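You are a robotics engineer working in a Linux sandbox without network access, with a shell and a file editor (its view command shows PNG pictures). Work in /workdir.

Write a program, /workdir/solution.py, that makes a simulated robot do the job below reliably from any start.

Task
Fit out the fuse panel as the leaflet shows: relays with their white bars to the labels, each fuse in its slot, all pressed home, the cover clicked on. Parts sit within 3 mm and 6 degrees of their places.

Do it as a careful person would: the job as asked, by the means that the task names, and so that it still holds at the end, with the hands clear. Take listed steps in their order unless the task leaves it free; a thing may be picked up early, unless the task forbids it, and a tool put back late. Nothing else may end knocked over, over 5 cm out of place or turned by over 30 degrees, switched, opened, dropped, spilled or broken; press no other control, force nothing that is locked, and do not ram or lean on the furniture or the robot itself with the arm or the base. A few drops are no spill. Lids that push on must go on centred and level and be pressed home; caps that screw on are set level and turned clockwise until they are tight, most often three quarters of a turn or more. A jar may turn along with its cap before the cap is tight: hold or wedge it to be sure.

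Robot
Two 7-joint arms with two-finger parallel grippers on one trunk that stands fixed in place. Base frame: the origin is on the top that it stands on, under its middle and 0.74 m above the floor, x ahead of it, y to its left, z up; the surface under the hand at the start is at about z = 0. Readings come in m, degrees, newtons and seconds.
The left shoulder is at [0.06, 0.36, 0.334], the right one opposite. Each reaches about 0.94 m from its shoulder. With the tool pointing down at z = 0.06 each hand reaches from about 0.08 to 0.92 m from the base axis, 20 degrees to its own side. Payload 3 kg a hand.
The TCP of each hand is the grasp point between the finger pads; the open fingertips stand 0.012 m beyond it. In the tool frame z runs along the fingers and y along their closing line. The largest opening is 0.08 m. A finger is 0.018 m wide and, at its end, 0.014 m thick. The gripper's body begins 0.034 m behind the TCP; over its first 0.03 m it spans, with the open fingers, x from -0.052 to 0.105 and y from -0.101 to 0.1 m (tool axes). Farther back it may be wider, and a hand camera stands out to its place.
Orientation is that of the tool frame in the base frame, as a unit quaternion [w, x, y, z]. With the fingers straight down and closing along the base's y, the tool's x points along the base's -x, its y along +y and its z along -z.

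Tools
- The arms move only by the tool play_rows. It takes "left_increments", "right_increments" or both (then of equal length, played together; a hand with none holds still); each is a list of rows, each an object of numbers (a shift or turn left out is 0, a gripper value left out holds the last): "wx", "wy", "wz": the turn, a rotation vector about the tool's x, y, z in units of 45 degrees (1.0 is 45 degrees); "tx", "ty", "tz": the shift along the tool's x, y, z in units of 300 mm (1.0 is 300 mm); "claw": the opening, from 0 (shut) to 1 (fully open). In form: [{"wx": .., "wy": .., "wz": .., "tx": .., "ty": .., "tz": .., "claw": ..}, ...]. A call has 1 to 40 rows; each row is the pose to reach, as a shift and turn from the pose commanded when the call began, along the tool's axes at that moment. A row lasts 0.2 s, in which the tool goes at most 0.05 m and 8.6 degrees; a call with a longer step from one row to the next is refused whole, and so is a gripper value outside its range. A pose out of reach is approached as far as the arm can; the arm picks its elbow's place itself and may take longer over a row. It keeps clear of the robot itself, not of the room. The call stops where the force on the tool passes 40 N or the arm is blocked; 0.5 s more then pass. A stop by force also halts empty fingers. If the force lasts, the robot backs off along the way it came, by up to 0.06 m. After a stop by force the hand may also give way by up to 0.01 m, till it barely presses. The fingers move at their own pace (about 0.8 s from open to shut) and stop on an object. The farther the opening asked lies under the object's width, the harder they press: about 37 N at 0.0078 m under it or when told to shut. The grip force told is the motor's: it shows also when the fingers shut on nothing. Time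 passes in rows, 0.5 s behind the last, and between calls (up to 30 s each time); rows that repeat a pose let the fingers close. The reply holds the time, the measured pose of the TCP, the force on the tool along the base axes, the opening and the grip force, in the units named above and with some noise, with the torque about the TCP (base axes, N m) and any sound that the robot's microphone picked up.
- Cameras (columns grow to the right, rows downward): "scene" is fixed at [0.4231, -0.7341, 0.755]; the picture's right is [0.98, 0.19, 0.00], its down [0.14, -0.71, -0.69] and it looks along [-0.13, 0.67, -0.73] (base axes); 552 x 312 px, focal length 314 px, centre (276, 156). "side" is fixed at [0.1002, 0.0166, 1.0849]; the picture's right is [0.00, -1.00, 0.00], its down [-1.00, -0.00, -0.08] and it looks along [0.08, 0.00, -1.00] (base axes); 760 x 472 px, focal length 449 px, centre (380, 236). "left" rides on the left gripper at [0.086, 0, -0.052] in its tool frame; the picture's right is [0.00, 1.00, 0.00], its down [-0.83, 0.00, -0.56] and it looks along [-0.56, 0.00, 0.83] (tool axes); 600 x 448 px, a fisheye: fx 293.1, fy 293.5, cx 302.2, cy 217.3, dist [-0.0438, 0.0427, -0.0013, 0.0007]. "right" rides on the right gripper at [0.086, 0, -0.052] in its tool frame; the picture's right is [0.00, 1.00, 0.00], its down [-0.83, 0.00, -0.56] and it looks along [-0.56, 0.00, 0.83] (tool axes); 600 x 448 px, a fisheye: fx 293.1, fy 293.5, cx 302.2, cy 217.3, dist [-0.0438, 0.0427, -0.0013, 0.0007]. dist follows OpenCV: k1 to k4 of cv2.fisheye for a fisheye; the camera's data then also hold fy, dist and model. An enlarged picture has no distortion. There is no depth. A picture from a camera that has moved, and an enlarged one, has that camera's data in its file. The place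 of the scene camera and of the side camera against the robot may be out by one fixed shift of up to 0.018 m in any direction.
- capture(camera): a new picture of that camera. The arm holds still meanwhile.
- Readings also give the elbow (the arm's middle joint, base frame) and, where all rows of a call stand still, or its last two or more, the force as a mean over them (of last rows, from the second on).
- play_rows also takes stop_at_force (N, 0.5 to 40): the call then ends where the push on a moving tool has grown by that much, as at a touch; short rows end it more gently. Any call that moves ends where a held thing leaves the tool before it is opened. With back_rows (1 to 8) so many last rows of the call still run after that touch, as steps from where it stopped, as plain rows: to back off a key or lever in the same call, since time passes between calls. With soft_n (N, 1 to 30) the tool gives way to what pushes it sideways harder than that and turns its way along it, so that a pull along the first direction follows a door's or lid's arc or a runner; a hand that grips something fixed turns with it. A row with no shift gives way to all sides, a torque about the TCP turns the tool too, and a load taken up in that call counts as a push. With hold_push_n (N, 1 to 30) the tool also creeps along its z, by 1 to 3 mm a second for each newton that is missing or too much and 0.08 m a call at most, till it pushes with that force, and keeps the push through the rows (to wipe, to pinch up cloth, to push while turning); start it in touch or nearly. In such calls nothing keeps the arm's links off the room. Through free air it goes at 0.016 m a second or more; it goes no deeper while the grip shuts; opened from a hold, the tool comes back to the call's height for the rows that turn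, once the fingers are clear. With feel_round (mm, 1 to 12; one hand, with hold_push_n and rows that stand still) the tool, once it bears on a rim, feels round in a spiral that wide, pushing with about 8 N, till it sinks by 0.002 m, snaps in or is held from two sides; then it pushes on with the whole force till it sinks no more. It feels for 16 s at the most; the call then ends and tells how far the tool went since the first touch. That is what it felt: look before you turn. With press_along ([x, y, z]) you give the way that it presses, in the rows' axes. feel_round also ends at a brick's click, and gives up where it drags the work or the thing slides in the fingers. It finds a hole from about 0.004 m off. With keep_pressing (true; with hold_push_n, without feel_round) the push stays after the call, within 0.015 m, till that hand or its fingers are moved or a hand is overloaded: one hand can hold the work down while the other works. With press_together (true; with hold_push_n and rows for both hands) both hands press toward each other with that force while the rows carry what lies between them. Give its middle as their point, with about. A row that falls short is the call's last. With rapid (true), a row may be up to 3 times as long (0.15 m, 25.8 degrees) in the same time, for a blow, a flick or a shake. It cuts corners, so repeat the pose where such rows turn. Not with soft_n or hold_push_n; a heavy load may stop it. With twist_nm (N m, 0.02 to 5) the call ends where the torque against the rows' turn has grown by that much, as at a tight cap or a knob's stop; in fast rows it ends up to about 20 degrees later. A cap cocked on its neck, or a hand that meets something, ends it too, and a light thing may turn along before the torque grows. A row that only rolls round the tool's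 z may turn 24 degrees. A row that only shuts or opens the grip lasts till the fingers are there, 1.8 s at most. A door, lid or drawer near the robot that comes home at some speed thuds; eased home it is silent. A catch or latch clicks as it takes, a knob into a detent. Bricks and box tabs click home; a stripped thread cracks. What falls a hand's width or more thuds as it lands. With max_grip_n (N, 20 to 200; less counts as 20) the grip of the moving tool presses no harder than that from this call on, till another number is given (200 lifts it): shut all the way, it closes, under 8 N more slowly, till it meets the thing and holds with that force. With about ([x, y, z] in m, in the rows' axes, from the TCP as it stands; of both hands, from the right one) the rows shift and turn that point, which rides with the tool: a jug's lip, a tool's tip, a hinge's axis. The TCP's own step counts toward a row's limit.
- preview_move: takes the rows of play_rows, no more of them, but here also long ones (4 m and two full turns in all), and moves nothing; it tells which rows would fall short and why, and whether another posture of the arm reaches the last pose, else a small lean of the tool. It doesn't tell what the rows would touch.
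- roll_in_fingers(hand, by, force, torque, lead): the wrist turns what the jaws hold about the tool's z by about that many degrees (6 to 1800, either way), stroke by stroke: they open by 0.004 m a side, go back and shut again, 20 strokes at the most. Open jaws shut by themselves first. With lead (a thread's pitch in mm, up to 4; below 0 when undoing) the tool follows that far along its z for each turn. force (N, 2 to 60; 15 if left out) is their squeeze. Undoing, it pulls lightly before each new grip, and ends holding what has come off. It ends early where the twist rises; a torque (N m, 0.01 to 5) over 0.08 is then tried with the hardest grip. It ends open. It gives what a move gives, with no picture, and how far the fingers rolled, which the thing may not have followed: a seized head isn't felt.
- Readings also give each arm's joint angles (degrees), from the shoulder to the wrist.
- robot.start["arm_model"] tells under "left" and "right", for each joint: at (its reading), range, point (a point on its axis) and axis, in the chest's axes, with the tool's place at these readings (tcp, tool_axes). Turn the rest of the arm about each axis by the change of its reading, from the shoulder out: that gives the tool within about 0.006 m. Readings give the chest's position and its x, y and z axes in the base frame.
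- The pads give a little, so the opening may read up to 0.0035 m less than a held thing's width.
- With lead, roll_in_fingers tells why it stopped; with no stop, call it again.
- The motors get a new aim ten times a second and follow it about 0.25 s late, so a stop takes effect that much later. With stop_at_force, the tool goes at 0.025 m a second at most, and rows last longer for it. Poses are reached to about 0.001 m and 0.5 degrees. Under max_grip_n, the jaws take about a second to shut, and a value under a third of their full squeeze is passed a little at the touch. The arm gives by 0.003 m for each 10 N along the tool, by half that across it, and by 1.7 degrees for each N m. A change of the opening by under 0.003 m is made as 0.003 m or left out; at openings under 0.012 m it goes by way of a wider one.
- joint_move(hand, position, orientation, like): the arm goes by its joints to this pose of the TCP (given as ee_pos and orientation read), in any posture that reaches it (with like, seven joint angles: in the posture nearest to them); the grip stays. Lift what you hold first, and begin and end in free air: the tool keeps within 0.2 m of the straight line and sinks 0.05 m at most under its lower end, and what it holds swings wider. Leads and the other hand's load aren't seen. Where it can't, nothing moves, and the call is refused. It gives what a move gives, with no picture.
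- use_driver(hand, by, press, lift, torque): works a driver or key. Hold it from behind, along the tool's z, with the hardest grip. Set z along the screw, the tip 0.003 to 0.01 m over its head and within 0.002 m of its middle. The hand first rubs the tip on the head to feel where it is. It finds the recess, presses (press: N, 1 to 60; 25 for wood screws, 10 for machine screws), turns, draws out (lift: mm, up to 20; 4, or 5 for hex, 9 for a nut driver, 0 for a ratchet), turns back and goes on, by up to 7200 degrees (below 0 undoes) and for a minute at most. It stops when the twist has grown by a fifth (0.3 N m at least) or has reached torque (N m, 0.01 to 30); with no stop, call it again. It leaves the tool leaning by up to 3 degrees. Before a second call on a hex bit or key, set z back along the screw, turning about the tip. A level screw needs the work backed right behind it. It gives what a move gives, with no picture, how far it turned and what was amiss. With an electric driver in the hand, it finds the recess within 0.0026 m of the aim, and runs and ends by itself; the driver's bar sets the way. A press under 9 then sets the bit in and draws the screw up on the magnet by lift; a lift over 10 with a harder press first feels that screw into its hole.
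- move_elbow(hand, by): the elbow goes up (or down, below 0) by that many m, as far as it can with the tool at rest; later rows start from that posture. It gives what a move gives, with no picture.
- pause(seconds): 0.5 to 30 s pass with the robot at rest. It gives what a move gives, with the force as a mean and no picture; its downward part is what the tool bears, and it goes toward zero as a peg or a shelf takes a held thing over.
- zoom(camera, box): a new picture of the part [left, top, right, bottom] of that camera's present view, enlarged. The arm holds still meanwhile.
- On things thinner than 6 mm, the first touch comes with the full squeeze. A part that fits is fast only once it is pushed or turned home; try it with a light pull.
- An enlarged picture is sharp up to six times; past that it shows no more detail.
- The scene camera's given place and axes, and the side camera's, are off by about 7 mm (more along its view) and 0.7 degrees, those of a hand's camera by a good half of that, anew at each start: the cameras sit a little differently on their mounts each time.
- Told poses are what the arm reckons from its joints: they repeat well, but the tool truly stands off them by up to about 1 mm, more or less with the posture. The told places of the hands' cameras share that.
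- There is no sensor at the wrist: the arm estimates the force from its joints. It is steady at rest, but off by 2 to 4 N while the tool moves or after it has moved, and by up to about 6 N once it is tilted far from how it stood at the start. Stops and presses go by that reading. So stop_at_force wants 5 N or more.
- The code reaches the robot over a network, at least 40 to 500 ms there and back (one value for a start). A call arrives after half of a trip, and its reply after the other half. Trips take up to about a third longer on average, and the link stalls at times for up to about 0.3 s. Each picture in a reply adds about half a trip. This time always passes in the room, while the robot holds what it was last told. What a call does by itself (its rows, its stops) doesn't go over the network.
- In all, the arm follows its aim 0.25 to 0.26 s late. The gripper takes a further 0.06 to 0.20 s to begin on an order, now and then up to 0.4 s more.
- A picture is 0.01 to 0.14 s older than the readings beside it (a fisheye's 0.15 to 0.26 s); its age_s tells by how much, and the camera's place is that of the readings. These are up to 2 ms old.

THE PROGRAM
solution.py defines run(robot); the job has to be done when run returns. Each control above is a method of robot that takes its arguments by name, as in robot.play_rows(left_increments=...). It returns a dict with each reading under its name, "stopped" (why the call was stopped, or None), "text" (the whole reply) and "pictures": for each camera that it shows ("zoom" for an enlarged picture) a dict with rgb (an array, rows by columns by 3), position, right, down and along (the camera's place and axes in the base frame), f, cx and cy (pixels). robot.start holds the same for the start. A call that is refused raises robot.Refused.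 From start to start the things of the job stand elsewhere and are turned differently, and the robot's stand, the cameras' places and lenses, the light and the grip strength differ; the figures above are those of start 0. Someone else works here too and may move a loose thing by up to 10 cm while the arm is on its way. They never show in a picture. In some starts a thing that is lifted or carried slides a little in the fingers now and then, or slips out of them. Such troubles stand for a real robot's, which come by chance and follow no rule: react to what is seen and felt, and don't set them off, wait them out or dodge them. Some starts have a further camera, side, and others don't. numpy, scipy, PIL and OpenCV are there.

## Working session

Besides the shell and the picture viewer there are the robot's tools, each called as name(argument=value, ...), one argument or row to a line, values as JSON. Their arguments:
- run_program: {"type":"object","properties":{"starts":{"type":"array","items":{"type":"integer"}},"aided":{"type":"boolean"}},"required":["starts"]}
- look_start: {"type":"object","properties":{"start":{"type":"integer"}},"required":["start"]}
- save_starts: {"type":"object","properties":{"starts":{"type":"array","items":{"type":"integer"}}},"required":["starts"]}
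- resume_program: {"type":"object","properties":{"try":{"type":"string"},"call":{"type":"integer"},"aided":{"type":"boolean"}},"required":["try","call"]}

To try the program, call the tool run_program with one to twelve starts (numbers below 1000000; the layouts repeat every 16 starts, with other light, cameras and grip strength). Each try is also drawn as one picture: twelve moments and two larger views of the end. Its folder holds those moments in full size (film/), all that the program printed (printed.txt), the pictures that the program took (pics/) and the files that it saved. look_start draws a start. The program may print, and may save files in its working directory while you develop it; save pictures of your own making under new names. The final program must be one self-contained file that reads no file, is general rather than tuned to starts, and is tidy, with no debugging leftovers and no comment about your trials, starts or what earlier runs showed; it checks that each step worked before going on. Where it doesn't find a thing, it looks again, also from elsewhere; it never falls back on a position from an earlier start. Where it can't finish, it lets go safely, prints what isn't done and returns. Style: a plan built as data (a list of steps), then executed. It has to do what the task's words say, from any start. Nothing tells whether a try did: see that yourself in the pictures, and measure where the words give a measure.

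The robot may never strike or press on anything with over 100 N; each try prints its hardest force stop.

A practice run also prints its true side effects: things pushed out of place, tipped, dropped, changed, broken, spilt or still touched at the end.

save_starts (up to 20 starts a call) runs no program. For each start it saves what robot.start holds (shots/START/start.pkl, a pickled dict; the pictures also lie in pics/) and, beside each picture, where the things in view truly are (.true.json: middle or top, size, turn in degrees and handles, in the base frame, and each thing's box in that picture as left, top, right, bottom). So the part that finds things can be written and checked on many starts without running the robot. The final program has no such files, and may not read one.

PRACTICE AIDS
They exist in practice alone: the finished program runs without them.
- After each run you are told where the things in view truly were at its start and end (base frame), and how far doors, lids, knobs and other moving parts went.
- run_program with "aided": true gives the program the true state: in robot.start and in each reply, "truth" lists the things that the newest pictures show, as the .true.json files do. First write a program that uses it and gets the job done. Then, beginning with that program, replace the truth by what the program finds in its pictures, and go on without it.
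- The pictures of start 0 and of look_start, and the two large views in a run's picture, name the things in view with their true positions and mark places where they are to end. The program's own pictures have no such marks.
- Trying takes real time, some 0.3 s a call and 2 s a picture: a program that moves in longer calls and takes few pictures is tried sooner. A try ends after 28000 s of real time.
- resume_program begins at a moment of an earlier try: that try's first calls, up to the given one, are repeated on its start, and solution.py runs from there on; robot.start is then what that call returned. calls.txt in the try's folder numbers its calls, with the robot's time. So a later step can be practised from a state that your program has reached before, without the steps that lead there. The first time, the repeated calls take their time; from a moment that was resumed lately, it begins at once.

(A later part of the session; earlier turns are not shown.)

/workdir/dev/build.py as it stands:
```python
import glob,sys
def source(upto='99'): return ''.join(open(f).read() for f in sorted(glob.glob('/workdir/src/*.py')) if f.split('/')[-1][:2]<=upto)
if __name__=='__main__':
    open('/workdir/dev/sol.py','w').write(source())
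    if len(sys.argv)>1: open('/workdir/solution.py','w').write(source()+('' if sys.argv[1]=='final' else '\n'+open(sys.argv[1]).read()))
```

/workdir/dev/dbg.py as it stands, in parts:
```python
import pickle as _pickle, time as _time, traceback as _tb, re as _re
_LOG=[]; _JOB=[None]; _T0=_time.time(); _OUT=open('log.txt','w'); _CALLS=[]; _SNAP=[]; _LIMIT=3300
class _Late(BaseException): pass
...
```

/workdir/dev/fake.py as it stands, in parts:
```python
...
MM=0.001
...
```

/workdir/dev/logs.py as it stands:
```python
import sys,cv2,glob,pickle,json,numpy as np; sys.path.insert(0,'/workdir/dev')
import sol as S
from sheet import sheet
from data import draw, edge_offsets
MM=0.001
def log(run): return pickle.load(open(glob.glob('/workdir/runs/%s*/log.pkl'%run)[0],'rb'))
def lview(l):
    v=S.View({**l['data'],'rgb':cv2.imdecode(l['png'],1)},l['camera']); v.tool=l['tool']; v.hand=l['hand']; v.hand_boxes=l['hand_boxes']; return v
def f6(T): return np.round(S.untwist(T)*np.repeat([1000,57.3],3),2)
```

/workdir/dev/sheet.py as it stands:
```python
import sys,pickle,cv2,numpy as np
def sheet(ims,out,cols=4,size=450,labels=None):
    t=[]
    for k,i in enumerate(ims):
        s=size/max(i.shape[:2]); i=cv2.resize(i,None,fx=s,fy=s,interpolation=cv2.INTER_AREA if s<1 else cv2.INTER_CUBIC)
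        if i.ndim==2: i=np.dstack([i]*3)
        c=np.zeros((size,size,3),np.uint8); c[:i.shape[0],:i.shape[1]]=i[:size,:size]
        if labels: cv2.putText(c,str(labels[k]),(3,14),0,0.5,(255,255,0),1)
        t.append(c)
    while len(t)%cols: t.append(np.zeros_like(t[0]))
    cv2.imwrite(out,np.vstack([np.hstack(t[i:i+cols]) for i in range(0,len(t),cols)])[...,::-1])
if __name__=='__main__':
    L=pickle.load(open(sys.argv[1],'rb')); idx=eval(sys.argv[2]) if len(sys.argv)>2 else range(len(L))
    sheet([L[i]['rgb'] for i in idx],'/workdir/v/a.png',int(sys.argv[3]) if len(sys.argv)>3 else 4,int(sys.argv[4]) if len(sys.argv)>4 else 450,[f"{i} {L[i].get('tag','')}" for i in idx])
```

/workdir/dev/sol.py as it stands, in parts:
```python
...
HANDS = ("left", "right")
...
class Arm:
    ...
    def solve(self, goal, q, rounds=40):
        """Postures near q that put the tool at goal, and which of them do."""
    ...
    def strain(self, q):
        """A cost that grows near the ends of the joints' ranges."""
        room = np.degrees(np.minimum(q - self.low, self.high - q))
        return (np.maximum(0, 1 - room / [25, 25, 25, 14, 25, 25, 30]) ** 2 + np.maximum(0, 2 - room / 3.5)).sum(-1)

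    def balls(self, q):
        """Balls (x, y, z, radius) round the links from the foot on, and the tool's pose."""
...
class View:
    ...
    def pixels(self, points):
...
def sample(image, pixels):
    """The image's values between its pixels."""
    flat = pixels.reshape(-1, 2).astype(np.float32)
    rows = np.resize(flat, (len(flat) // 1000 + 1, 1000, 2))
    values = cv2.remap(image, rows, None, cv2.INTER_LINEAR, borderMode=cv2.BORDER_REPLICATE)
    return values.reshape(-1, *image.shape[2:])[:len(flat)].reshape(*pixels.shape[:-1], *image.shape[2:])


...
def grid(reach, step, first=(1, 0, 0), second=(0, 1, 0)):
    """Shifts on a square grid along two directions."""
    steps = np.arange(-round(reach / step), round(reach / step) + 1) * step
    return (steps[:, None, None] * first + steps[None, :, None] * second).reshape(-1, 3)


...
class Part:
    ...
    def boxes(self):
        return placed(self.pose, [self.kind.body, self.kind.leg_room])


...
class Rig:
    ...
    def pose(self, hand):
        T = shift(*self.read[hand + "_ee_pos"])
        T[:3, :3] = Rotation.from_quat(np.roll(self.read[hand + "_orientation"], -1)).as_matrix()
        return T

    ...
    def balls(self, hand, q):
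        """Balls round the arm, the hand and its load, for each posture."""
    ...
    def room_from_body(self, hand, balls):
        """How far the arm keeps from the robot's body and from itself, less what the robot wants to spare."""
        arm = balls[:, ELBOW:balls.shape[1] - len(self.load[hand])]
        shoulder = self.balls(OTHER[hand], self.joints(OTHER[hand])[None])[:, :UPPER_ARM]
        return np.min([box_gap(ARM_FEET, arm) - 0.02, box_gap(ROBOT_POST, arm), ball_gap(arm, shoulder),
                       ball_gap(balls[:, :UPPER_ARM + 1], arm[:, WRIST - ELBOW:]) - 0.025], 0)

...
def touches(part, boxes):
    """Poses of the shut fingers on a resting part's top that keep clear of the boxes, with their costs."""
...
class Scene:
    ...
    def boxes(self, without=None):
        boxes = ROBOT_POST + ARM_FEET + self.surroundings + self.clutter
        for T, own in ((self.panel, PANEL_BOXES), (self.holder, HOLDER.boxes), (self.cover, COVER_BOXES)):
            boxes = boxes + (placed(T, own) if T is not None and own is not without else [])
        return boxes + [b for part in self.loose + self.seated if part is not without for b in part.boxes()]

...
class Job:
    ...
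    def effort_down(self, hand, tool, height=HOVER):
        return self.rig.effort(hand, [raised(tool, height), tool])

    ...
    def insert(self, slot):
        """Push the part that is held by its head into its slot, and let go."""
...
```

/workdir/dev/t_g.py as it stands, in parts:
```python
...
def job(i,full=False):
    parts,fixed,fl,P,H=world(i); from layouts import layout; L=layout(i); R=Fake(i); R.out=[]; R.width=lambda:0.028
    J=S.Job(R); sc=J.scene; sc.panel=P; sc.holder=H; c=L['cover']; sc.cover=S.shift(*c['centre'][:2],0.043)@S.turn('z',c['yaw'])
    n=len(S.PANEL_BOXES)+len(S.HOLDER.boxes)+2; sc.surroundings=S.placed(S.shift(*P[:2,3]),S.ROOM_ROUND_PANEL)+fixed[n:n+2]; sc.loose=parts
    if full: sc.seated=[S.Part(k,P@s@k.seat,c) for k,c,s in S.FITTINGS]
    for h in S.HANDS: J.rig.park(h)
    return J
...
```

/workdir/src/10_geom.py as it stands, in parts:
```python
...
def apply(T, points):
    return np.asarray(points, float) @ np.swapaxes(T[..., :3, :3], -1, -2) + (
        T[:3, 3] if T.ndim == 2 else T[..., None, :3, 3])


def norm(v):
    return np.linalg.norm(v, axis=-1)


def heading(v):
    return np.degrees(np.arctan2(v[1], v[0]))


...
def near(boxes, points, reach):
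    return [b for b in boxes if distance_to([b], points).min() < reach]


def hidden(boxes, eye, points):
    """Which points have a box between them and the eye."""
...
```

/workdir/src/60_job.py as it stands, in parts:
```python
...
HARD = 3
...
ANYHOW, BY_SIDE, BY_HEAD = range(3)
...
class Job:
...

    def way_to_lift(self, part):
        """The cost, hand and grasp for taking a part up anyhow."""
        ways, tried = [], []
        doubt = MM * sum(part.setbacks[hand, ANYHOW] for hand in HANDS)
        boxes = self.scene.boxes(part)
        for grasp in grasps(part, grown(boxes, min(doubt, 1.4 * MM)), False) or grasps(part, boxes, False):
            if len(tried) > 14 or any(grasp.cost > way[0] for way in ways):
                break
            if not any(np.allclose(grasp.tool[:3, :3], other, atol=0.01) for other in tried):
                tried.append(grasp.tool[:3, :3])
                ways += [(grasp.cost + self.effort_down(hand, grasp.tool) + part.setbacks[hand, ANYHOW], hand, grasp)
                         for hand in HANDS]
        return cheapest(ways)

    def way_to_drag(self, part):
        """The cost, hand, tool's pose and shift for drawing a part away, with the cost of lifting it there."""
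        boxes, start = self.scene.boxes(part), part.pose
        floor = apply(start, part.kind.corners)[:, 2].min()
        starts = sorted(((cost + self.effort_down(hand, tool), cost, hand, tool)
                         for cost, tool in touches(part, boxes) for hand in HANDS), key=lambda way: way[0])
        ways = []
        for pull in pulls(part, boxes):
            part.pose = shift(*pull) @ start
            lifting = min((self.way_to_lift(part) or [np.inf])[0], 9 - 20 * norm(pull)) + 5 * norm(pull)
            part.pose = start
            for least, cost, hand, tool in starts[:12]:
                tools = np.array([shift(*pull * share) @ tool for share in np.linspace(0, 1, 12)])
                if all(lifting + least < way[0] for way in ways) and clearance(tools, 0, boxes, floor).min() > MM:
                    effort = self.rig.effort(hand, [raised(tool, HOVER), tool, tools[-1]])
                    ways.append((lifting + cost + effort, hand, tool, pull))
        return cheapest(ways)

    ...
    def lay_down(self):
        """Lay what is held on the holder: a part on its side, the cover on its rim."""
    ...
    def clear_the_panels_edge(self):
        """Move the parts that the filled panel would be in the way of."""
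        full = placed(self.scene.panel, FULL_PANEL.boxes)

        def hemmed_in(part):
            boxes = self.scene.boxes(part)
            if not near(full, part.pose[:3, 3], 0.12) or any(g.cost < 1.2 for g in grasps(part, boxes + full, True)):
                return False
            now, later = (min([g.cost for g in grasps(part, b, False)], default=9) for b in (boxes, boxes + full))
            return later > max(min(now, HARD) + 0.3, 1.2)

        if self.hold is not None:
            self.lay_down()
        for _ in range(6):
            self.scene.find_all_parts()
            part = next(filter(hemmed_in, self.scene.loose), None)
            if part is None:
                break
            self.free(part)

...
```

```bash
cd /workdir/dev && cat > t_g2.py <<'EOF'
from t_g import *
for full in (False,True):
    J=job(12,full); p=[p for p in J.scene.loose if p.colour=='yellow' and p.pose[0,3]<0.25][0]; print(p.pose[:3,3])
    for c,tool in S.touches(p,J.scene.boxes(p)):
        out=[]
        for h in S.HANDS:
            arm=J.rig.arm[h]; q,good=arm.solve(tool,arm.seeds,60); q=q[good]
            if len(q):
                b=J.rig.room_from_body(h,J.rig.balls(h,q)); k=(b-0.01*arm.strain(q)).argmax()
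                out.append((h[0],'%.3f'%b[k],'%.1f'%arm.strain(q[k]),'%.1f'%J.effort_down(h,tool),np.degrees(q[k]).round().astype(int).tolist()))
        print('%.2f yaw %.0f tilt %.0f'%(c,S.heading(tool[:3,0]),np.degrees(np.arcsin(tool[2,0]))),*out)
EOF
python3 t_g2.py
```

```text
[ 0.17750376 -0.40081977  0.0045    ]
1.60 yaw 0 tilt 0 ('l', '-0.025', '0.2', 'inf', [51, 86, 65, 55, -72, 72, -78]) ('r', '-0.016', '2.2', 'inf', [-46, 15, 10, 171, -157, 6, -60])
1.15 yaw -30 tilt 0 ('l', '-0.026', '0.2', 'inf', [52, 86, 65, 54, -71, 72, -108]) ('r', '-0.015', '2.2', 'inf', [-47, 15, 10, 171, -156, 6, -31])
0.97 yaw -150 tilt 15 ('l', '-0.016', '0.2', '5.5', [70, 63, 12, 68, 5, 45, 102]) ('r', '-0.014', '0.2', 'inf', [12, 23, 1, 165, 145, -8, -161])
0.86 yaw -0 tilt -15 ('l', '-0.006', '0.0', '3.9', [61, 75, 34, 53, -21, 62, -97]) ('r', '-0.006', '0.1', 'inf', [6, 25, -31, 163, -145, -11, -59])
1.19 yaw 30 tilt -15 ('l', '-0.014', '0.0', '4.7', [53, 71, 39, 67, -30, 49, -62]) ('r', '-0.014', '0.2', 'inf', [12, 23, 1, 165, 145, -8, 18])
1.22 yaw -60 tilt -15 ('r', '-0.014', '0.1', 'inf', [-41, 23, -6, 165, -142, -9, -25])
0.86 yaw -30 tilt -15 ('r', '-0.006', '0.1', 'inf', [-14, 24, -23, 164, -140, -12, -46])
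2.27 yaw 120 tilt 30 ('r', '-0.015', '1.0', 'inf', [-38, 34, -7, 153, -152, -25, -193])
0.84 yaw -150 tilt 30 ('l', '-0.018', '0.0', '5.4', [90, 65, -21, 68, 62, 55, 72]) ('r', '-0.018', '1.2', 'inf', [50, 46, -52, 158, -133, -27, 101])
2.27 yaw -60 tilt -30 ('r', '-0.015', '0.6', 'inf', [-34, 34, -12, 154, -147, -26, -19])
3.01 yaw -150 tilt 42 ('l', '-0.023', '0.0', 'inf', [66, 65, 14, 70, 42, 46, 71]) ('r', '-0.023', '1.2', 'inf', [-107, 76, 65, 169, -90, 108, 33])
[ 0.17750376 -0.40081977  0.0045    ]
1.60 yaw 0 tilt 0 ('l', '-0.025', '0.2', 'inf', [51, 86, 65, 55, -72, 72, -78]) ('r', '-0.016', '2.2', 'inf', [-46, 15, 10, 171, -157, 6, -60])
1.15 yaw -30 tilt 0 ('l', '-0.026', '0.2', 'inf', [52, 86, 65, 54, -71, 72, -108]) ('r', '-0.015', '2.2', 'inf', [-47, 15, 10, 171, -156, 6, -31])
0.97 yaw -150 tilt 15 ('l', '-0.016', '0.2', '5.5', [70, 63, 12, 68, 5, 45, 102]) ('r', '-0.014', '0.2', 'inf', [12, 23, 1, 165, 145, -8, -161])
0.84 yaw -150 tilt 30 ('l', '-0.018', '0.0', '5.4', [90, 65, -21, 68, 62, 55, 72]) ('r', '-0.018', '1.2', 'inf', [50, 46, -52, 158, -133, -27, 101])
3.01 yaw -150 tilt 42 ('l', '-0.023', '0.0', 'inf', [66, 65, 14, 70, 42, 46, 71]) ('r', '-0.023', '1.2', 'inf', [-107, 76, 65, 169, -90, 108, 33])
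```

```bash
cd /workdir && tail -2 /tmp/f0.txt /tmp/f1.txt | cut -c1-400; python3 - <<'EOF'
p='/workdir/src/60_job.py'; s=open(p).read()
s=s.replace('''    def way_to_lift(self, part):
        """The cost, hand and grasp for taking a part up anyhow."""
        ways, tried = [], []
        doubt = MM * sum(part.setbacks[hand, ANYHOW] for hand in HANDS)
        boxes = self.scene.boxes(part)''','''    def way_to_lift(self, part, more_boxes=()):
        """The cost, hand and grasp for taking a part up anyhow."""
        ways, tried = [], []
        doubt = MM * sum(part.setbacks[hand, ANYHOW] for hand in HANDS)
        boxes = [*self.scene.boxes(part), *more_boxes]''')
s=s.replace('''    def way_to_drag(self, part):''','''    def lifting_cost(self, part, more_boxes=()):
        way = self.way_to_lift(part, more_boxes)
        return np.inf if way is None else way[0]

    def way_to_drag(self, part):''')
s=s.replace("min((self.way_to_lift(part) or [np.inf])[0], 9 - 20 * norm(pull))","min(self.lifting_cost(part), 9 - 20 * norm(pull))")
a=s.index("        def hemmed_in(part):"); b=s.index("        if self.hold is not None:\n            self.lay_down()\n        for _ in range(6)")
s=s[:a]+'''        def hemmed_in(part):
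            return (near(full, part.pose[:3, 3], 0.13)
                    and self.lifting_cost(part, full) > max(min(self.lifting_cost(part), HARD) + 0.3, 2))

'''+s[b:]
open(p,'w').write(s)
EOF
python3 dev/build.py && cd dev && export OMP_NUM_THREADS=1 && (python3 fake.py "[12,10,14]" > /tmp/f0.txt 2>&1 & python3 fake.py "[1,15,5]" > /tmp/f1.txt 2>&1; wait); cat /tmp/f0.txt /tmp/f1.txt
```

```text
12 RgrefL3.4 RyelfL6.7 RbrorR0.2 brorL2.2 grerR1.0 grerR0.4 grefL1.3 blufL1.1 yelfL1.4 orafR1.9 redfR0.7 RyelfL0.9 yelfR1.2 grefR0.3 blufL1.4 coveR2.6@45 | calls 421 jm 134 short 0 91s
10 RbrorL1.4 brorR0.9 grerR0.4 RblufL0.5 RgrerL6.1 grerR0.8 grefR3.6 blufR3.5 yelfR2.6 orafR1.3 redfR0.8 RyelfL0.5 yelfR0.8 RgrefR0.2 grefR0.6 blufR0.8 coveR1.4@45 | calls 504 jm 209 short 0 95s
14 RgrefL0.8 brorR0.4 RDRAgR2.1(9cm,vs3.9) grerR0.6 RgrerL0.8 grerR0.4 grefR0.4 RblufR0.5 blufR0.3 yelfR0.5 RorafL0.2 orafR0.8 redfR0.4 yelfR1.4 RgrefL0.4 grefR0.8 RblufL0.3 blufR0.4 coveR0.3@15 | calls 484 jm 180 short 0 78s
1 RblufL2.3 RDRAgL0.5(2cm,vs99.0) RbrorR2.3 brorR0.5 grerR0.3 grerR0.3 grefR0.6 blufR0.3 RyelfL2.9 yelfR0.7 RDRAoR2.4(14cm,vs5.8) orafR0.4 redfL0.8 RyelfL0.4 yelfR0.7 grefL0.6 blufL0.4 coveL1.4@15 | calls 431 jm 138 short 0 104s
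15 RDRArL1.8(14cm,vs4.6) RgrefL2.4 RbrorL1.2 brorR0.8 grerR0.5 grerR0.6 grefR0.4 RblufL0.4 blufR0.8 yelfR1.1 orafR0.3 redfR1.7 RyelfL0.8 yelfR0.8 RgrefL0.4 grefR0.4 RblufL0.2 blufR0.8 coveR1.3@45 | calls 480 jm 178 short 0 100s
5 RDRArR0.6(2cm,vs99.0) RredfR0.2 brorR2.6 grerL0.8 grerL1.6 grefR0.7 RblufL0.8 blufR0.8 yelfR1.2 RorafR0.2 orafR0.6 redfR0.3 yelfL1.0 RDRAgR1.4(14cm,vs3.4) grefR0.3 RblufL1.6 blufR0.6 coveL0.5@0 | calls 443 jm 151 short 0 126stail: option used in invalid context -- 2
```

```bash
cd /workdir && sed -i 's/_LIMIT=3300/_LIMIT=5000/' dev/dbg.py && python3 dev/build.py dev/dbg.py && python3 -m pyflakes dev/sol.py 2>&1 | grep -v DEBUG | head
```

```text
python3.13: No module named pyflakes
```

run_program(
  starts=[60,58,49,53],
)

```text
start 60: the program ran to its end; ended at 598 s after 259 calls; force stops 0; side effects: none; picture: runs/021_start60/film.png
truly, at the start (base frame, m): blue fuse middle [0.284, 0.042, 0.004], turned -5.0 degrees; green fuse middle [0.181, -0.311, 0.004], turned -119.0 degrees; yellow fuse middle [0.45, 0.018, 0.004], turned 138.0 degrees; red fuse middle [0.349, 0.053, 0.004], turned -85.0 degrees; orange fuse middle [0.203, -0.025, 0.004], turned 164.0 degrees; yellow fuse middle [0.183, -0.404, 0.004], turned -30.0 degrees; blue fuse middle [0.195, -0.222, 0.004], turned 12.0 degrees; green fuse middle [0.373, -0.548, 0.004], turned -23.0 degrees; grey relay middle [0.472, -0.264, 0.014], turned -121.0 degrees; grey relay middle [0.482, -0.122, 0.014], turned 168.0 degrees; brown relay middle [0.471, -0.348, 0.014], turned -114.0 degrees; clear fuse panel cover middle [0.142, -0.559, 0.03], turned 151.0 degrees; fuse panel leaflet middle [0.649, -0.295, 0.133], turned -85.0 degrees; wooden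 fuse holder middle [0.335, -0.12, 0.009], turned -90.0 degrees; green scrap tray middle [0.32, 0.175, 0.018], turned -90.0 degrees
truly, at the end (base frame, m): blue fuse middle [0.284, 0.042, 0.004], turned -5.0 degrees; green fuse middle [0.181, -0.311, 0.004], turned -119.0 degrees; yellow fuse middle [0.45, 0.018, 0.004], turned 138.0 degrees; red fuse middle [0.349, 0.053, 0.004], turned -85.0 degrees; orange fuse middle [0.203, -0.025, 0.004], turned 164.0 degrees; yellow fuse middle [0.183, -0.404, 0.004], turned -30.0 degrees; blue fuse middle [0.195, -0.222, 0.004], turned 12.0 degrees; green fuse middle [0.373, -0.548, 0.004], turned -23.0 degrees; grey relay middle [0.472, -0.264, 0.014], turned -121.0 degrees; grey relay middle [0.482, -0.122, 0.014], turned 168.0 degrees; brown relay middle [0.471, -0.348, 0.014], turned -114.0 degrees; clear fuse panel cover middle [0.142, -0.559, 0.03], turned 151.0 degrees; yellow foam sleeve middle [0.275, 0.705, 0.026], turned -90.0 degrees
clear the panel's edge: no way for the left arm
clear the panel's edge: no way for the left arm
clear the panel's edge: no way for the left arm
clear the panel's edge: no way for the left arm
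clear the panel's edge: no way for the left arm
clear the panel's edge: no way for the left arm
clear the panel's edge: no way for the left arm
clear the panel's edge: no way for the left arm
clear the panel's edge: no way for the left arm
clear the panel's edge: no way for the left arm
Not done: clear the panel's edge; fit the brown relay; fit the grey relay; fit the grey relay; fit the green fuse; fit the blue fuse; fit the yellow fuse; fit the orange fuse; fit the red fuse; fit the yellow fuse; fit the green fuse; fit the blue fuse; put the cover on; clear the hands
real 851

start 58: the program ran to its end; ended at 1558 s after 387 calls; force stops 0; side effects: none; picture: runs/021_start58/film.png
truly, at the start (base frame, m): blue fuse middle [0.105, -0.169, 0.004], turned 81.0 degrees; green fuse middle [0.347, 0.116, 0.004], turned -177.0 degrees; yellow fuse middle [0.182, -0.187, 0.004], turned 128.0 degrees; red fuse middle [0.092, 0.102, 0.004], turned -156.0 degrees; orange fuse middle [0.525, 0.091, 0.004], turned 114.0 degrees; yellow fuse middle [0.43, -0.171, 0.004], turned -34.0 degrees; blue fuse middle [0.141, -0.107, 0.004], turned -57.0 degrees; green fuse middle [0.451, -0.328, 0.004], turned 5.0 degrees; grey relay middle [0.08, -0.226, 0.014], turned -41.0 degrees; grey relay middle [0.449, 0.0, 0.014], turned 107.0 degrees; brown relay middle [0.399, 0.013, 0.014], turned -96.0 degrees; clear fuse panel cover middle [0.203, -0.605, 0.03], turned -58.0 degrees; fuse panel leaflet middle [0.605, -0.194, 0.133], turned -96.0 degrees; wooden fuse holder middle [0.285, -0.02, 0.009], turned -90.0 degrees; green scrap tray middle [0.27, 0.275, 0.018], turned -90.0 degrees
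truly, at the end (base frame, m): blue fuse middle [0.105, -0.169, 0.004], turned 81.0 degrees; green fuse middle [0.347, 0.116, 0.004], turned -177.0 degrees; yellow fuse middle [0.182, -0.187, 0.004], turned 128.0 degrees; red fuse middle [0.092, 0.102, 0.004], turned -156.0 degrees; orange fuse middle [0.525, 0.091, 0.004], turned 114.0 degrees; yellow fuse middle [0.43, -0.171, 0.004], turned -34.0 degrees; blue fuse middle [0.141, -0.107, 0.004], turned -57.0 degrees; green fuse middle [0.451, -0.328, 0.004], turned 5.0 degrees; grey relay middle [0.08, -0.226, 0.014], turned -41.0 degrees; grey relay middle [0.449, 0.0, 0.014], turned 107.0 degrees; brown relay middle [0.399, 0.013, 0.014], turned -96.0 degrees; clear fuse panel cover middle [0.203, -0.605, 0.03], turned -58.0 degrees; new paper filter middle [0.235, 0.7, 0.028], turned -90.0 degrees; yellow foam sleeve middle [0.225, 0.805, 0.026], turned -90.0 degrees
clear the panel's edge: not found: a grey relay
clear the panel's edge: not found: a grey relay
clear the panel's edge: not found: a grey relay
clear the panel's edge: not found: a grey relay
clear the panel's edge: not found: a grey relay
clear the panel's edge: not found: a grey relay
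clear the panel's edge: not found: a grey relay
clear the panel's edge: not found: a grey relay
clear the panel's edge: not found: a grey relay
clear the panel's edge: not found: a grey relay
Not done: clear the panel's edge; fit the brown relay; fit the grey relay; fit the grey relay; fit the green fuse; fit the blue fuse; fit the yellow fuse; fit the orange fuse; fit the red fuse; fit the yellow fuse; fit the green fuse; fit the blue fuse; put the cover on; clear the hands
real 2375

start 49: the program ran to its end; ended at 1280 s after 668 calls; force stops 1, the hardest at 40 N; side effects: none; picture: runs/021_start49/film.png
truly, at the start (base frame, m): blue fuse middle [0.479, 0.039, 0.004], turned -153.0 degrees; green fuse middle [0.301, 0.327, 0.004], turned 46.0 degrees; yellow fuse middle [0.385, 0.071, 0.004], turned -151.0 degrees; red fuse middle [0.402, 0.341, 0.004], turned -168.0 degrees; orange fuse middle [0.05, 0.192, 0.004], turned -7.0 degrees; yellow fuse middle [0.503, 0.148, 0.004], turned 20.0 degrees; blue fuse middle [0.402, 0.018, 0.004], turned 101.0 degrees; green fuse middle [0.498, 0.278, 0.004], turned 19.0 degrees; grey relay middle [0.429, -0.035, 0.014], turned 173.0 degrees; grey relay middle [0.423, -0.196, 0.014], turned -70.0 degrees; brown relay middle [0.097, 0.026, 0.014], turned 13.0 degrees; clear fuse panel cover middle [0.238, -0.318, 0.03], turned -52.0 degrees; fuse panel leaflet middle [0.644, 0.056, 0.133], turned -90.0 degrees; wooden fuse holder middle [0.335, 0.18, 0.009], turned -90.0 degrees; green scrap tray middle [0.32, 0.475, 0.018], turned -90.0 degrees; dirty paper filter middle [0.415, 0.61, 0.028], turned -90.0 degrees
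truly, at the end (base frame, m): blue fuse middle [0.288, -0.127, 0.038], turned -90.0 degrees; green fuse middle [0.288, -0.15, 0.038], turned -90.0 degrees; yellow fuse middle [0.288, -0.105, 0.038], turned -90.0 degrees; red fuse middle [0.288, -0.058, 0.038], turned -90.0 degrees; orange fuse middle [0.288, -0.081, 0.038], turned -90.0 degrees; yellow fuse middle [0.288, -0.036, 0.038], turned -90.0 degrees; blue fuse middle [0.288, 0.011, 0.038], turned -90.0 degrees; green fuse middle [0.288, -0.012, 0.038], turned -90.0 degrees; grey relay middle [0.341, -0.07, 0.042], turned -90.0 degrees; grey relay middle [0.341, -0.01, 0.042], turned -90.0 degrees; brown relay middle [0.341, -0.13, 0.042], turned -90.0 degrees; clear fuse panel cover middle [0.31, -0.07, 0.055], turned -90.0 degrees; red filter cover middle [0.28, 0.62, 0.052], turned -90.0 degrees; blue-band camshaft middle [0.276, -0.858, 0.031], turned -90.0 degrees; red-band camshaft middle [0.204, -0.858, 0.031], turned -90.0 degrees
clear the panel's edge: the yellow fuse is not in the left hand
put the cover on: no way for the left arm
put the cover on: the fingers were stopped short of the cover
put the cover on: no way for the left arm
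put the cover on: no way for the left arm
put the cover on: no way for the left arm
The panel is fitted out and closed.
real 1583

start 53: the program ran to its end; ended at 1321 s after 629 calls; force stops 0; side effects: none; picture: runs/021_start53/film.png
truly, at the start (base frame, m): blue fuse middle [0.353, 0.003, 0.004], turned -88.0 degrees; green fuse middle [0.089, 0.101, 0.004], turned -24.0 degrees; yellow fuse middle [0.213, 0.253, 0.004], turned -179.0 degrees; red fuse middle [0.397, -0.086, 0.004], turned -102.0 degrees; orange fuse middle [0.49, -0.129, 0.004], turned 6.0 degrees; yellow fuse middle [0.165, -0.151, 0.004], turned 168.0 degrees; blue fuse middle [0.49, 0.048, 0.004], turned 104.0 degrees; green fuse middle [0.488, 0.123, 0.004], turned -101.0 degrees; grey relay middle [0.402, -0.015, 0.014], turned -88.0 degrees; grey relay middle [0.177, -0.094, 0.014], turned -8.0 degrees; brown relay middle [0.173, -0.004, 0.014], turned 118.0 degrees; clear fuse panel cover middle [0.279, -0.354, 0.03], turned 2.0 degrees; fuse panel leaflet middle [0.652, -0.152, 0.133], turned -82.0 degrees; wooden fuse holder middle [0.335, 0.13, 0.009], turned -90.0 degrees
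truly, at the end (base frame, m): blue fuse middle [0.288, -0.177, 0.038], turned -90.0 degrees; green fuse middle [0.288, -0.062, 0.038], turned -90.0 degrees; yellow fuse middle [0.288, -0.155, 0.038], turned -90.0 degrees; red fuse middle [0.288, -0.109, 0.039], turned -90.0 degrees; orange fuse middle [0.288, -0.132, 0.038], turned -90.0 degrees; yellow fuse middle [0.288, -0.086, 0.038], turned 90.0 degrees; blue fuse middle [0.288, -0.039, 0.038], turned -90.0 degrees; green fuse middle [0.288, -0.201, 0.038], turned -90.0 degrees; grey relay middle [0.341, -0.06, 0.042], turned -90.0 degrees; grey relay middle [0.341, -0.12, 0.042], turned -90.0 degrees; brown relay middle [0.341, -0.18, 0.042], turned -90.0 degrees; clear fuse panel cover middle [0.31, -0.12, 0.055], turned 90.0 degrees; red filter cover middle [0.28, 0.57, 0.052], turned -90.0 degrees; new paper filter middle [0.285, 0.85, 0.028], turned -90.0 degrees
The panel is fitted out and closed.
real 1600
```

```bash
cd /workdir && grep -v "overview\|identify" runs/021_start60/log.txt | cut -c1-190 | awk '!/refused/ || c++<12' | head -70; echo; grep -c refused runs/021_start60/log.txt
```

```text
   0.0 c0 step draw the hands back
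   4.0 c4 step find the things
  17.6 c15 #4 find_panel (0.9847, [0.31 -0.37 0.03])
  63.1 c38 #5 holder (0.9893, [-0.57 2.25 -0.80 0.00 -0.02 -0.11])
  67.2 c40 #6 cover ((0.9285), [0.14 -0.56 0.04], [-1.28 2.89 -0.31 0.00 -0.01 1.38])
 126.9 c63 step clear the panel's edge
 126.9 c63 restage (the yellow fuse, left, 6.885, 2.268)
 126.9 c63 refused joint_move was refused: it found no way there; nothing moved
 126.9 c64   preview_move left hand would fall short: row 1 (row 1: the arm would meet the robot's body; short by 0.221 m and 75.0 degrees; no clear posture reaches the last pose from here; 
 126.9 c64 refused joint_move was refused: it found no way there; nothing moved
 126.9 c65   preview_move left hand would fall short: row 1 (row 1: the arm would meet the robot's body; short by 0.221 m and 75.0 degrees; no clear posture reaches the last pose from here; 
 126.9 c65 refused joint_move was refused: it found no way there; nothing moved
 126.9 c66   preview_move left hand would fall short: row 1 (row 1: the arm would meet the robot's body; short by 0.221 m and 75.0 degrees; no clear posture reaches the last pose from here; 
 164.0 c71 refused joint_move was refused: it found no way there; nothing moved
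 164.0 c72   preview_move left hand would fall short: row 1 (row 1: the arm would meet the other arm; short by 0.17 m and 21.0 degrees; no clear posture reaches the last pose from here; it d
 164.0 c72 trouble clear the panel's edge: no way for the left arm
 164.0 c72 restage (the yellow fuse, left, 9.213, 3.532)
 164.0 c72 refused joint_move was refused: it found no way there; nothing moved
 164.0 c73   preview_move left hand would fall short: row 1 (row 1: the arm would meet the robot's body; short by 0.057 m and 6.0 degrees; no clear posture reaches the last pose from here)
 199.4 c79 refused joint_move was refused: it found no way there; nothing moved
 199.4 c80   preview_move left hand would fall short: row 1 (row 1: the arm would meet the other arm; short by 0.011 m and 1.0 degrees; no clear posture reaches the last pose from here; it d
 199.4 c80 refused joint_move was refused: it found no way there; nothing moved
 199.4 c81   preview_move left hand would fall short: row 1 (row 1: the arm would meet the other arm; short by 0.011 m and 1.0 degrees; no clear posture reaches the last pose from here; it d
 199.4 c81 refused joint_move was refused: it found no way there; nothing moved
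 199.4 c82   preview_move left hand would fall short: row 1 (row 1: the arm would meet the other arm; short by 0.011 m and 1.0 degrees; no clear posture reaches the last pose from here; it d
 205.9 c84   posture (left, (17, -1, -7, 37, -56, 105, -90), (-0.1, -1.1, 9.3, 36, -54.9, 104.8, -90.4))
 207.8 c85 refused joint_move was refused: it found no way there; nothing moved
 216.9 c91 refused joint_move was refused: it found no way there; nothing moved
 216.9 c92   preview_move left hand would fall short: row 1 (row 1: the arm would meet the other arm; short by 0.023 m and 2.0 degrees; no clear posture reaches the last pose from here; it d
 216.9 c92 trouble clear the panel's edge: no way for the left arm
 216.9 c92 restage (the yellow fuse, left, 9.997, 2.279)
 250.3 c98 refused joint_move was refused: it found no way there; nothing moved
 250.3 c99   preview_move left hand would fall short: row 1 (row 1: the arm would meet the other arm; short by 0.104 m and 10.0 degrees; no clear posture reaches the last pose from here; it 
 250.3 c99 refused joint_move was refused: it found no way there; nothing moved
 250.3 c100   preview_move left hand would fall short: row 1 (row 1: the arm would meet the other arm; short by 0.104 m and 10.0 degrees; no clear posture reaches the last pose from here; it
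 250.3 c101   preview_move left hand would fall short: row 1 (row 1: the arm would meet the other arm; short by 0.104 m and 10.0 degrees; no clear posture reaches the last pose from here; it
 263.9 c107   preview_move left hand would fall short: row 1 (row 1: the arm would meet the other arm; short by 0.055 m and 9.0 degrees; no clear posture reaches the last pose from here; it 
 263.9 c107 trouble clear the panel's edge: no way for the left arm
 263.9 c107 restage (the yellow fuse, left, 13.44, 2.698)
 296.1 c114   preview_move left hand would fall short: row 1 (row 1: the arm would meet the other arm; short by 0.024 m and 2.0 degrees; no clear posture reaches the last pose from here; it 
 296.1 c115   preview_move left hand would fall short: row 1 (row 1: the arm would meet the other arm; short by 0.024 m and 2.0 degrees; no clear posture reaches the last pose from here; it 
 296.1 c116   preview_move left hand would fall short: row 1 (row 1: the arm would meet the other arm; short by 0.024 m and 2.0 degrees; no clear posture reaches the last pose from here; it 
 306.0 c120   posture (left, (-109, -24, -41, 24, -62, 54, -83), (-102.2, -25.8, -33.4, 23.1, -76.1, 57.2, -82.4))
 311.1 c123   preview_move left hand would fall short: row 1 (row 1: the arm would meet the other arm; short by 0.028 m and 5.0 degrees; no clear posture reaches the last pose from here; it 
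 311.1 c123 trouble clear the panel's edge: no way for the left arm
 311.1 c123 restage (the yellow fuse, left, 14.98, 2.279)
 341.2 c127   posture (left, (-2, 2, 19, 36, -85, 89, -100), (-19.3, 1.2, 36.1, 37.6, -84.5, 88.2, -99))
 344.2 c129   preview_move left hand would fall short: row 1 (row 1: the arm would meet the other arm; short by 0.117 m and 14.0 degrees; no clear posture reaches the last pose from here; it
 344.2 c130   preview_move left hand would fall short: row 1 (row 1: the arm would meet the other arm; short by 0.117 m and 14.0 degrees; no clear posture reaches the last pose from here; it
 344.2 c131   preview_move left hand would fall short: row 1 (row 1: the arm would meet the other arm; short by 0.117 m and 14.0 degrees; no clear posture reaches the last pose from here; it
 361.8 c137   posture (left, (-92, -67, 23, 52, -131, 74, -138), (31.3, 49.8, 122.9, 54.8, -5.8, 35.3, -153.5))
 369.9 c140   preview_move left hand would fall short: row 1 (row 1: joint 4 at its end (1 is at the shoulder); short by 0.162 m and 18.0 degrees; no clear posture reaches the last pose from
 369.9 c140 trouble clear the panel's edge: no way for the left arm
 369.9 c140 restage (the DRA yellow fuse, left, 15.11, [-0.00 -0.05 0.00], 16.38)
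 401.7 c146   posture (left, (11, 0, -9, 61, -13, 82, 8), (-1.6, 0.2, 3.2, 60.5, -13.1, 82.4, 8.4))
 404.5 c148   preview_move left hand would fall short: row 1 (row 1: the arm would meet the robot's body; short by 0.037 m and 3.0 degrees; no clear posture reaches the last pose from here)
 404.5 c149   preview_move left hand would fall short: row 1 (row 1: the arm would meet the robot's body; short by 0.037 m and 3.0 degrees; no clear posture reaches the last pose from here)
 404.5 c150   preview_move left hand would fall short: row 1 (row 1: the arm would meet the robot's body; short by 0.037 m and 3.0 degrees; no clear posture reaches the last pose from here)
 404.5 c151   preview_move left hand would fall short: row 1 (row 1: the arm would meet the robot's body; short by 0.037 m and 3.0 degrees; no clear posture reaches the last pose from here)
 404.5 c152   preview_move left hand would fall short: row 1 (row 1: the arm would meet the robot's body; short by 0.037 m and 3.0 degrees; no clear posture reaches the last pose from here)
 404.5 c152 trouble clear the panel's edge: no way for the left arm
 404.5 c152 restage (the yellow fuse, left, 16.25, 3.698)
 404.5 c153   preview_move left hand would fall short: row 1 (row 1: the arm would meet the other arm; short by 0.01 m and 3.0 degrees; no clear posture reaches the last pose from here; it d
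 404.5 c154   preview_move left hand would fall short: row 1 (row 1: the arm would meet the other arm; short by 0.01 m and 3.0 degrees; no clear posture reaches the last pose from here; it d
 404.5 c155   preview_move left hand would fall short: row 1 (row 1: the arm would meet the other arm; short by 0.01 m and 3.0 degrees; no clear posture reaches the last pose from here; it d
 404.5 c156   preview_move left hand would fall short: row 1 (row 1: the arm would meet the other arm; short by 0.01 m and 3.0 degrees; no clear posture reaches the last pose from here; it d
 442.6 c163   preview_move left hand would fall short: row 1 (row 1: the arm would meet the other arm; short by 0.01 m and 1.0 degrees; no clear posture reaches the last pose from here; it d
 442.6 c163 trouble clear the panel's edge: no way for the left arm
 442.6 c163 restage (the DRA yellow fuse, left, 15.39, [-0.00 -25.00 0.00], 19.5)
 465.1 c165   joint_move stopped (left hand): the arm was blocked (arm near the robot's body); the commanded pose is now the measured one

45
```

```bash
cd /workdir && grep -v "overview" runs/021_start58/log.txt | cut -c1-210 | head -60
```

```text
   0.0 c0 step draw the hands back
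   4.9 c4 step find the things
  23.1 c15 #4 find_panel (0.9825, [0.26 -0.26 0.03])
  77.4 c38 #5 holder (0.9856, [1.05 -0.62 -0.31 0.00 -0.03 -0.14])
  83.3 c40 #6 cover ((0.9269), [0.20 -0.61 0.04], [-0.69 2.59 0.24 -0.01 -0.00 1.83])
 107.0 c42 #7 identify (((0.94, f), (0.25, r)), (0.446, -0.329, 0.005), green)
 117.5 c46 #8 identify (((0.29, f), (0.89, r)), (0.075, -0.222, 0.014), None)
 117.5 c47 #9 identify (((0.93, f), (0.27, r)), (0.175, -0.188, 0.005), yellow)
 117.5 c48 #10 identify (((0.92, f), (0.3, r)), (0.103, -0.175, 0.004), blue)
 117.5 c49 #11 identify (((0.94, f), (0.34, r)), (0.426, -0.168, 0.004), yellow)
 117.5 c50 #12 identify (((0.86, f), (0.26, r)), (0.137, -0.103, 0.005), blue)
 136.8 c54 #13 identify (((0.5, f), (0.75, r), (0.39, f), (0.64, r), (0.72, r)), (0.451, -0.005, 0.014), grey)
 136.8 c55 #14 identify (((0.52, f), (0.87, r)), (0.401, 0.019, 0.014), brown)
 136.8 c56 #15 identify (((0.95, f), (0.28, r)), (0.528, 0.085, 0.004), orange)
 158.7 c61 #16 identify (((0.86, f), (0.36, r)), (0.085, 0.098, 0.005), red)
 162.6 c63 #17 identify (((0.92, f), (0.47, r)), (0.353, 0.115, 0.004), green)
 162.6 c64 #18 identify (((0.13, r), (0.23, r)), (0.194, -0.534, 0.067), grey)
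 171.5 c66 #19 identify (((0.41, r), (0.41, r), (0.44, r), (0.28, r), (0.39, r), (0.32, r)), (0.369, 0.412, 0.014), brown)
 188.1 c68 #20 identify (((0.41, r), (0.49, r), (0.49, r), (0.4, r), (0.4, r), (0.3, r)), (0.209, -0.192, 0.047), grey)
 201.5 c70 #21 identify (((0.15, r), (0.18, r)), (0.185, -0.62, 0.067), grey)
 206.8 c72 #22 identify (((0.2, r), (0.28, r)), (0.285, -0.21, 0.057), grey)
 206.8 c73 #23 identify (((0.24, r), (0.38, r), (0.38, r), (0.24, r), (0.24, r), (0.16, r)), (0.286, -0.339, 0.057), grey)
 206.8 c74 #24 identify (((0.24, r), (0.26, r)), (0.289, -0.264, 0.046), grey)
 226.9 c76 #25 identify (((0.16, r), (0.2, r)), (0.363, 0.613, 0.024), grey)
 226.9 c77 #26 identify (((0.37, r), (0.4, r), (0.4, r), (0.41, r), (0.41, r), (0.33, r)), (0.218, -0.249, 0.03), grey)
 226.9 c78 #27 identify (((0.29, r), (0.33, r), (0.37, r), (0.25, r), (0.34, r), (0.28, r)), (0.213, -0.253, 0.047), grey)
 226.9 c79 #28 identify (((0.29, r), (0.34, r), (0.36, r), (0.28, r), (0.28, r), (0.35, r)), (0.213, -0.273, 0.047), grey)
 226.9 c80 #29 identify (((0.28, r), (0.28, r), (0.28, r), (0.26, r), (0.26, r), (0.24, r)), (0.199, -0.334, 0.047), None)
 226.9 c80 step clear the panel's edge
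 311.1 c96 #35 holder (0.9847, [1.31 3.45 -0.33 -0.00 -0.03 -0.18])
 335.6 c98 #36 identify (((0.17, r), (0.21, r)), (0.217, -0.582, 0.067), grey)
 340.9 c100 #37 identify (((0.23, r), (0.38, r), (0.37, r), (0.56, r), (0.4, r), (0.69, r)), (0.559, -0.017, 0.014), None)
 354.2 c102 #38 identify (((0.42, r), (0.34, r), (0.32, r), (0.4, r), (0.6, r), (0.55, r)), (0.552, -0.027, 0.01), None)
 370.9 c106 #39 identify (((0.18, r), (0.42, r), (0.66, r), (0.65, r), (-0.12, r), (-0.12, r)), (0.55, -0.03, 0.014), None)
 381.9 c108 #40 identify (((0.27, r), (0.23, r)), (0.537, -0.009, 0.014), grey)
 390.6 c111 #41 identify (((0.22, r), (0.27, r)), (0.226, -0.643, 0.057), grey)
 390.6 c112 #42 identify (((0.2, r), (0.24, r)), (0.212, -0.699, 0.056), grey)
 399.9 c114 #43 identify (((0.31, r), (0.29, r), (0.31, r), (0.22, r), (0.35, r), (0.47, r)), (0.256, 0.421, 0.014), brown)
 419.1 c119 #44 identify (((0.28, r), (0.31, r), (0.29, r), (0.24, r), (0.21, r), (0.34, r)), (0.256, 0.416, 0.023), None)
 436.3 c123 #45 identify (((0.43, r), (0.46, r), (0.46, r), (0.38, r), (0.38, r), (0.28, r)), (0.209, -0.192, 0.047), grey)
 449.8 c125 #46 identify (((0.37, r), (0.45, r), (0.47, r), (0.31, r), (0.41, r), (0.31, r)), (0.366, 0.413, 0.014), brown)
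 449.8 c125 trouble clear the panel's edge: not found: a grey relay
 488.2 c139 #51 holder (0.986, [1.20 -0.76 -0.56 -0.00 -0.03 -0.14])
 508.9 c141 #52 identify (((0.41, r), (0.45, r), (0.47, r), (0.32, r), (0.32, r), (0.34, r)), (0.367, 0.409, 0.014), brown)
 523.7 c143 #53 identify (((0.11, r), (0.26, r)), (0.228, -0.561, 0.067), grey)
 523.7 c144 #54 identify (((0.21, r), (0.22, r)), (0.225, -0.64, 0.057), grey)
 531.7 c146 #55 identify (((0.16, r), (0.2, r)), (0.225, -0.608, 0.057), grey)
 531.7 c147 #56 identify (((0.24, r), (0.28, r)), (0.134, -0.59, 0.067), grey)
 541.4 c149 #57 identify (((0.16, r), (0.2, r)), (0.36, 0.704, 0.014), grey)
 547.4 c151 #58 identify (((0.27, r), (0.27, r)), (0.285, -0.21, 0.057), grey)
 547.4 c152 #59 identify (((0.4, r), (0.39, r), (0.39, r), (0.31, r), (0.26, r), (0.31, r)), (0.213, -0.247, 0.047), grey)
 547.4 c152 trouble clear the panel's edge: not found: a grey relay
 583.5 c165 #64 holder (0.9784, [1.72 -0.69 -0.96 -0.03 -0.05 -0.17])
 605.8 c167 #65 identify (((0.29, r), (0.32, r), (0.4, r), (0.24, r), (0.19, r), (0.12, r)), (0.193, -0.51, 0.067), grey)
 605.8 c168 #66 identify (((0.17, r), (0.19, r)), (0.193, -0.627, 0.057), grey)
 605.8 c169 #67 identify (((0.26, r), (0.24, r)), (0.219, 0.734, 0.014), None)
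 625.6 c171 #68 identify (((0.27, r), (0.32, r), (0.32, r), (0.26, r), (0.32, r), (0.16, r)), (0.289, -0.269, 0.046), grey)
 638.2 c173 #69 identify (((0.18, r), (0.21, r)), (0.364, 0.613, 0.024), grey)
 638.2 c174 #70 identify (((0.25, r), (0.24, r)), (0.267, -0.347, 0.047), grey)
 638.2 c175 #71 identify (((0.39, r), (0.33, r), (0.39, r), (0.29, r), (0.29, r), (0.33, r)), (0.213, -0.256, 0.047), grey)
```

```bash
cd /workdir && cd dev && python3 - <<'EOF'
import cv2,glob
from sheet import sheet
ims=[cv2.imread(f)[...,::-1] for f in ['/workdir/runs/021_start58/d008_identify.jpg','/workdir/runs/021_start58/d013_identify.jpg','/workdir/runs/021_start58/d020_identify.jpg','/workdir/runs/021_start58/d039_identify.jpg']+sorted(glob.glob('/workdir/runs/021_start60/film/*'))[4:12]]
sheet(ims,'/workdir/v/a.png',4,480)
from logs import *
L=log('021_start58'); l=L[8]; v=lview(l); T=l['pose']; kind=S.RELAY
up = np.abs(T[2, :3]).argmax()
spots = np.roll(np.insert(S.grid(0.8, 0.4)[:, :2], 0, np.sign(T[2, up]), 1), up, 1)
pts=S.apply(T,spots*kind.half); print(S.hidden(l['blockers'],v.eye,pts).sum(), np.median(S.sample(cv2.blur(v.rgb,(5,5)),v.pixels(pts)),0), v.eye, l['hand'])
EOF
```

```text
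0 [220. 225. 248.] [ 0.06652062 -0.10584152  0.34796028] left
```

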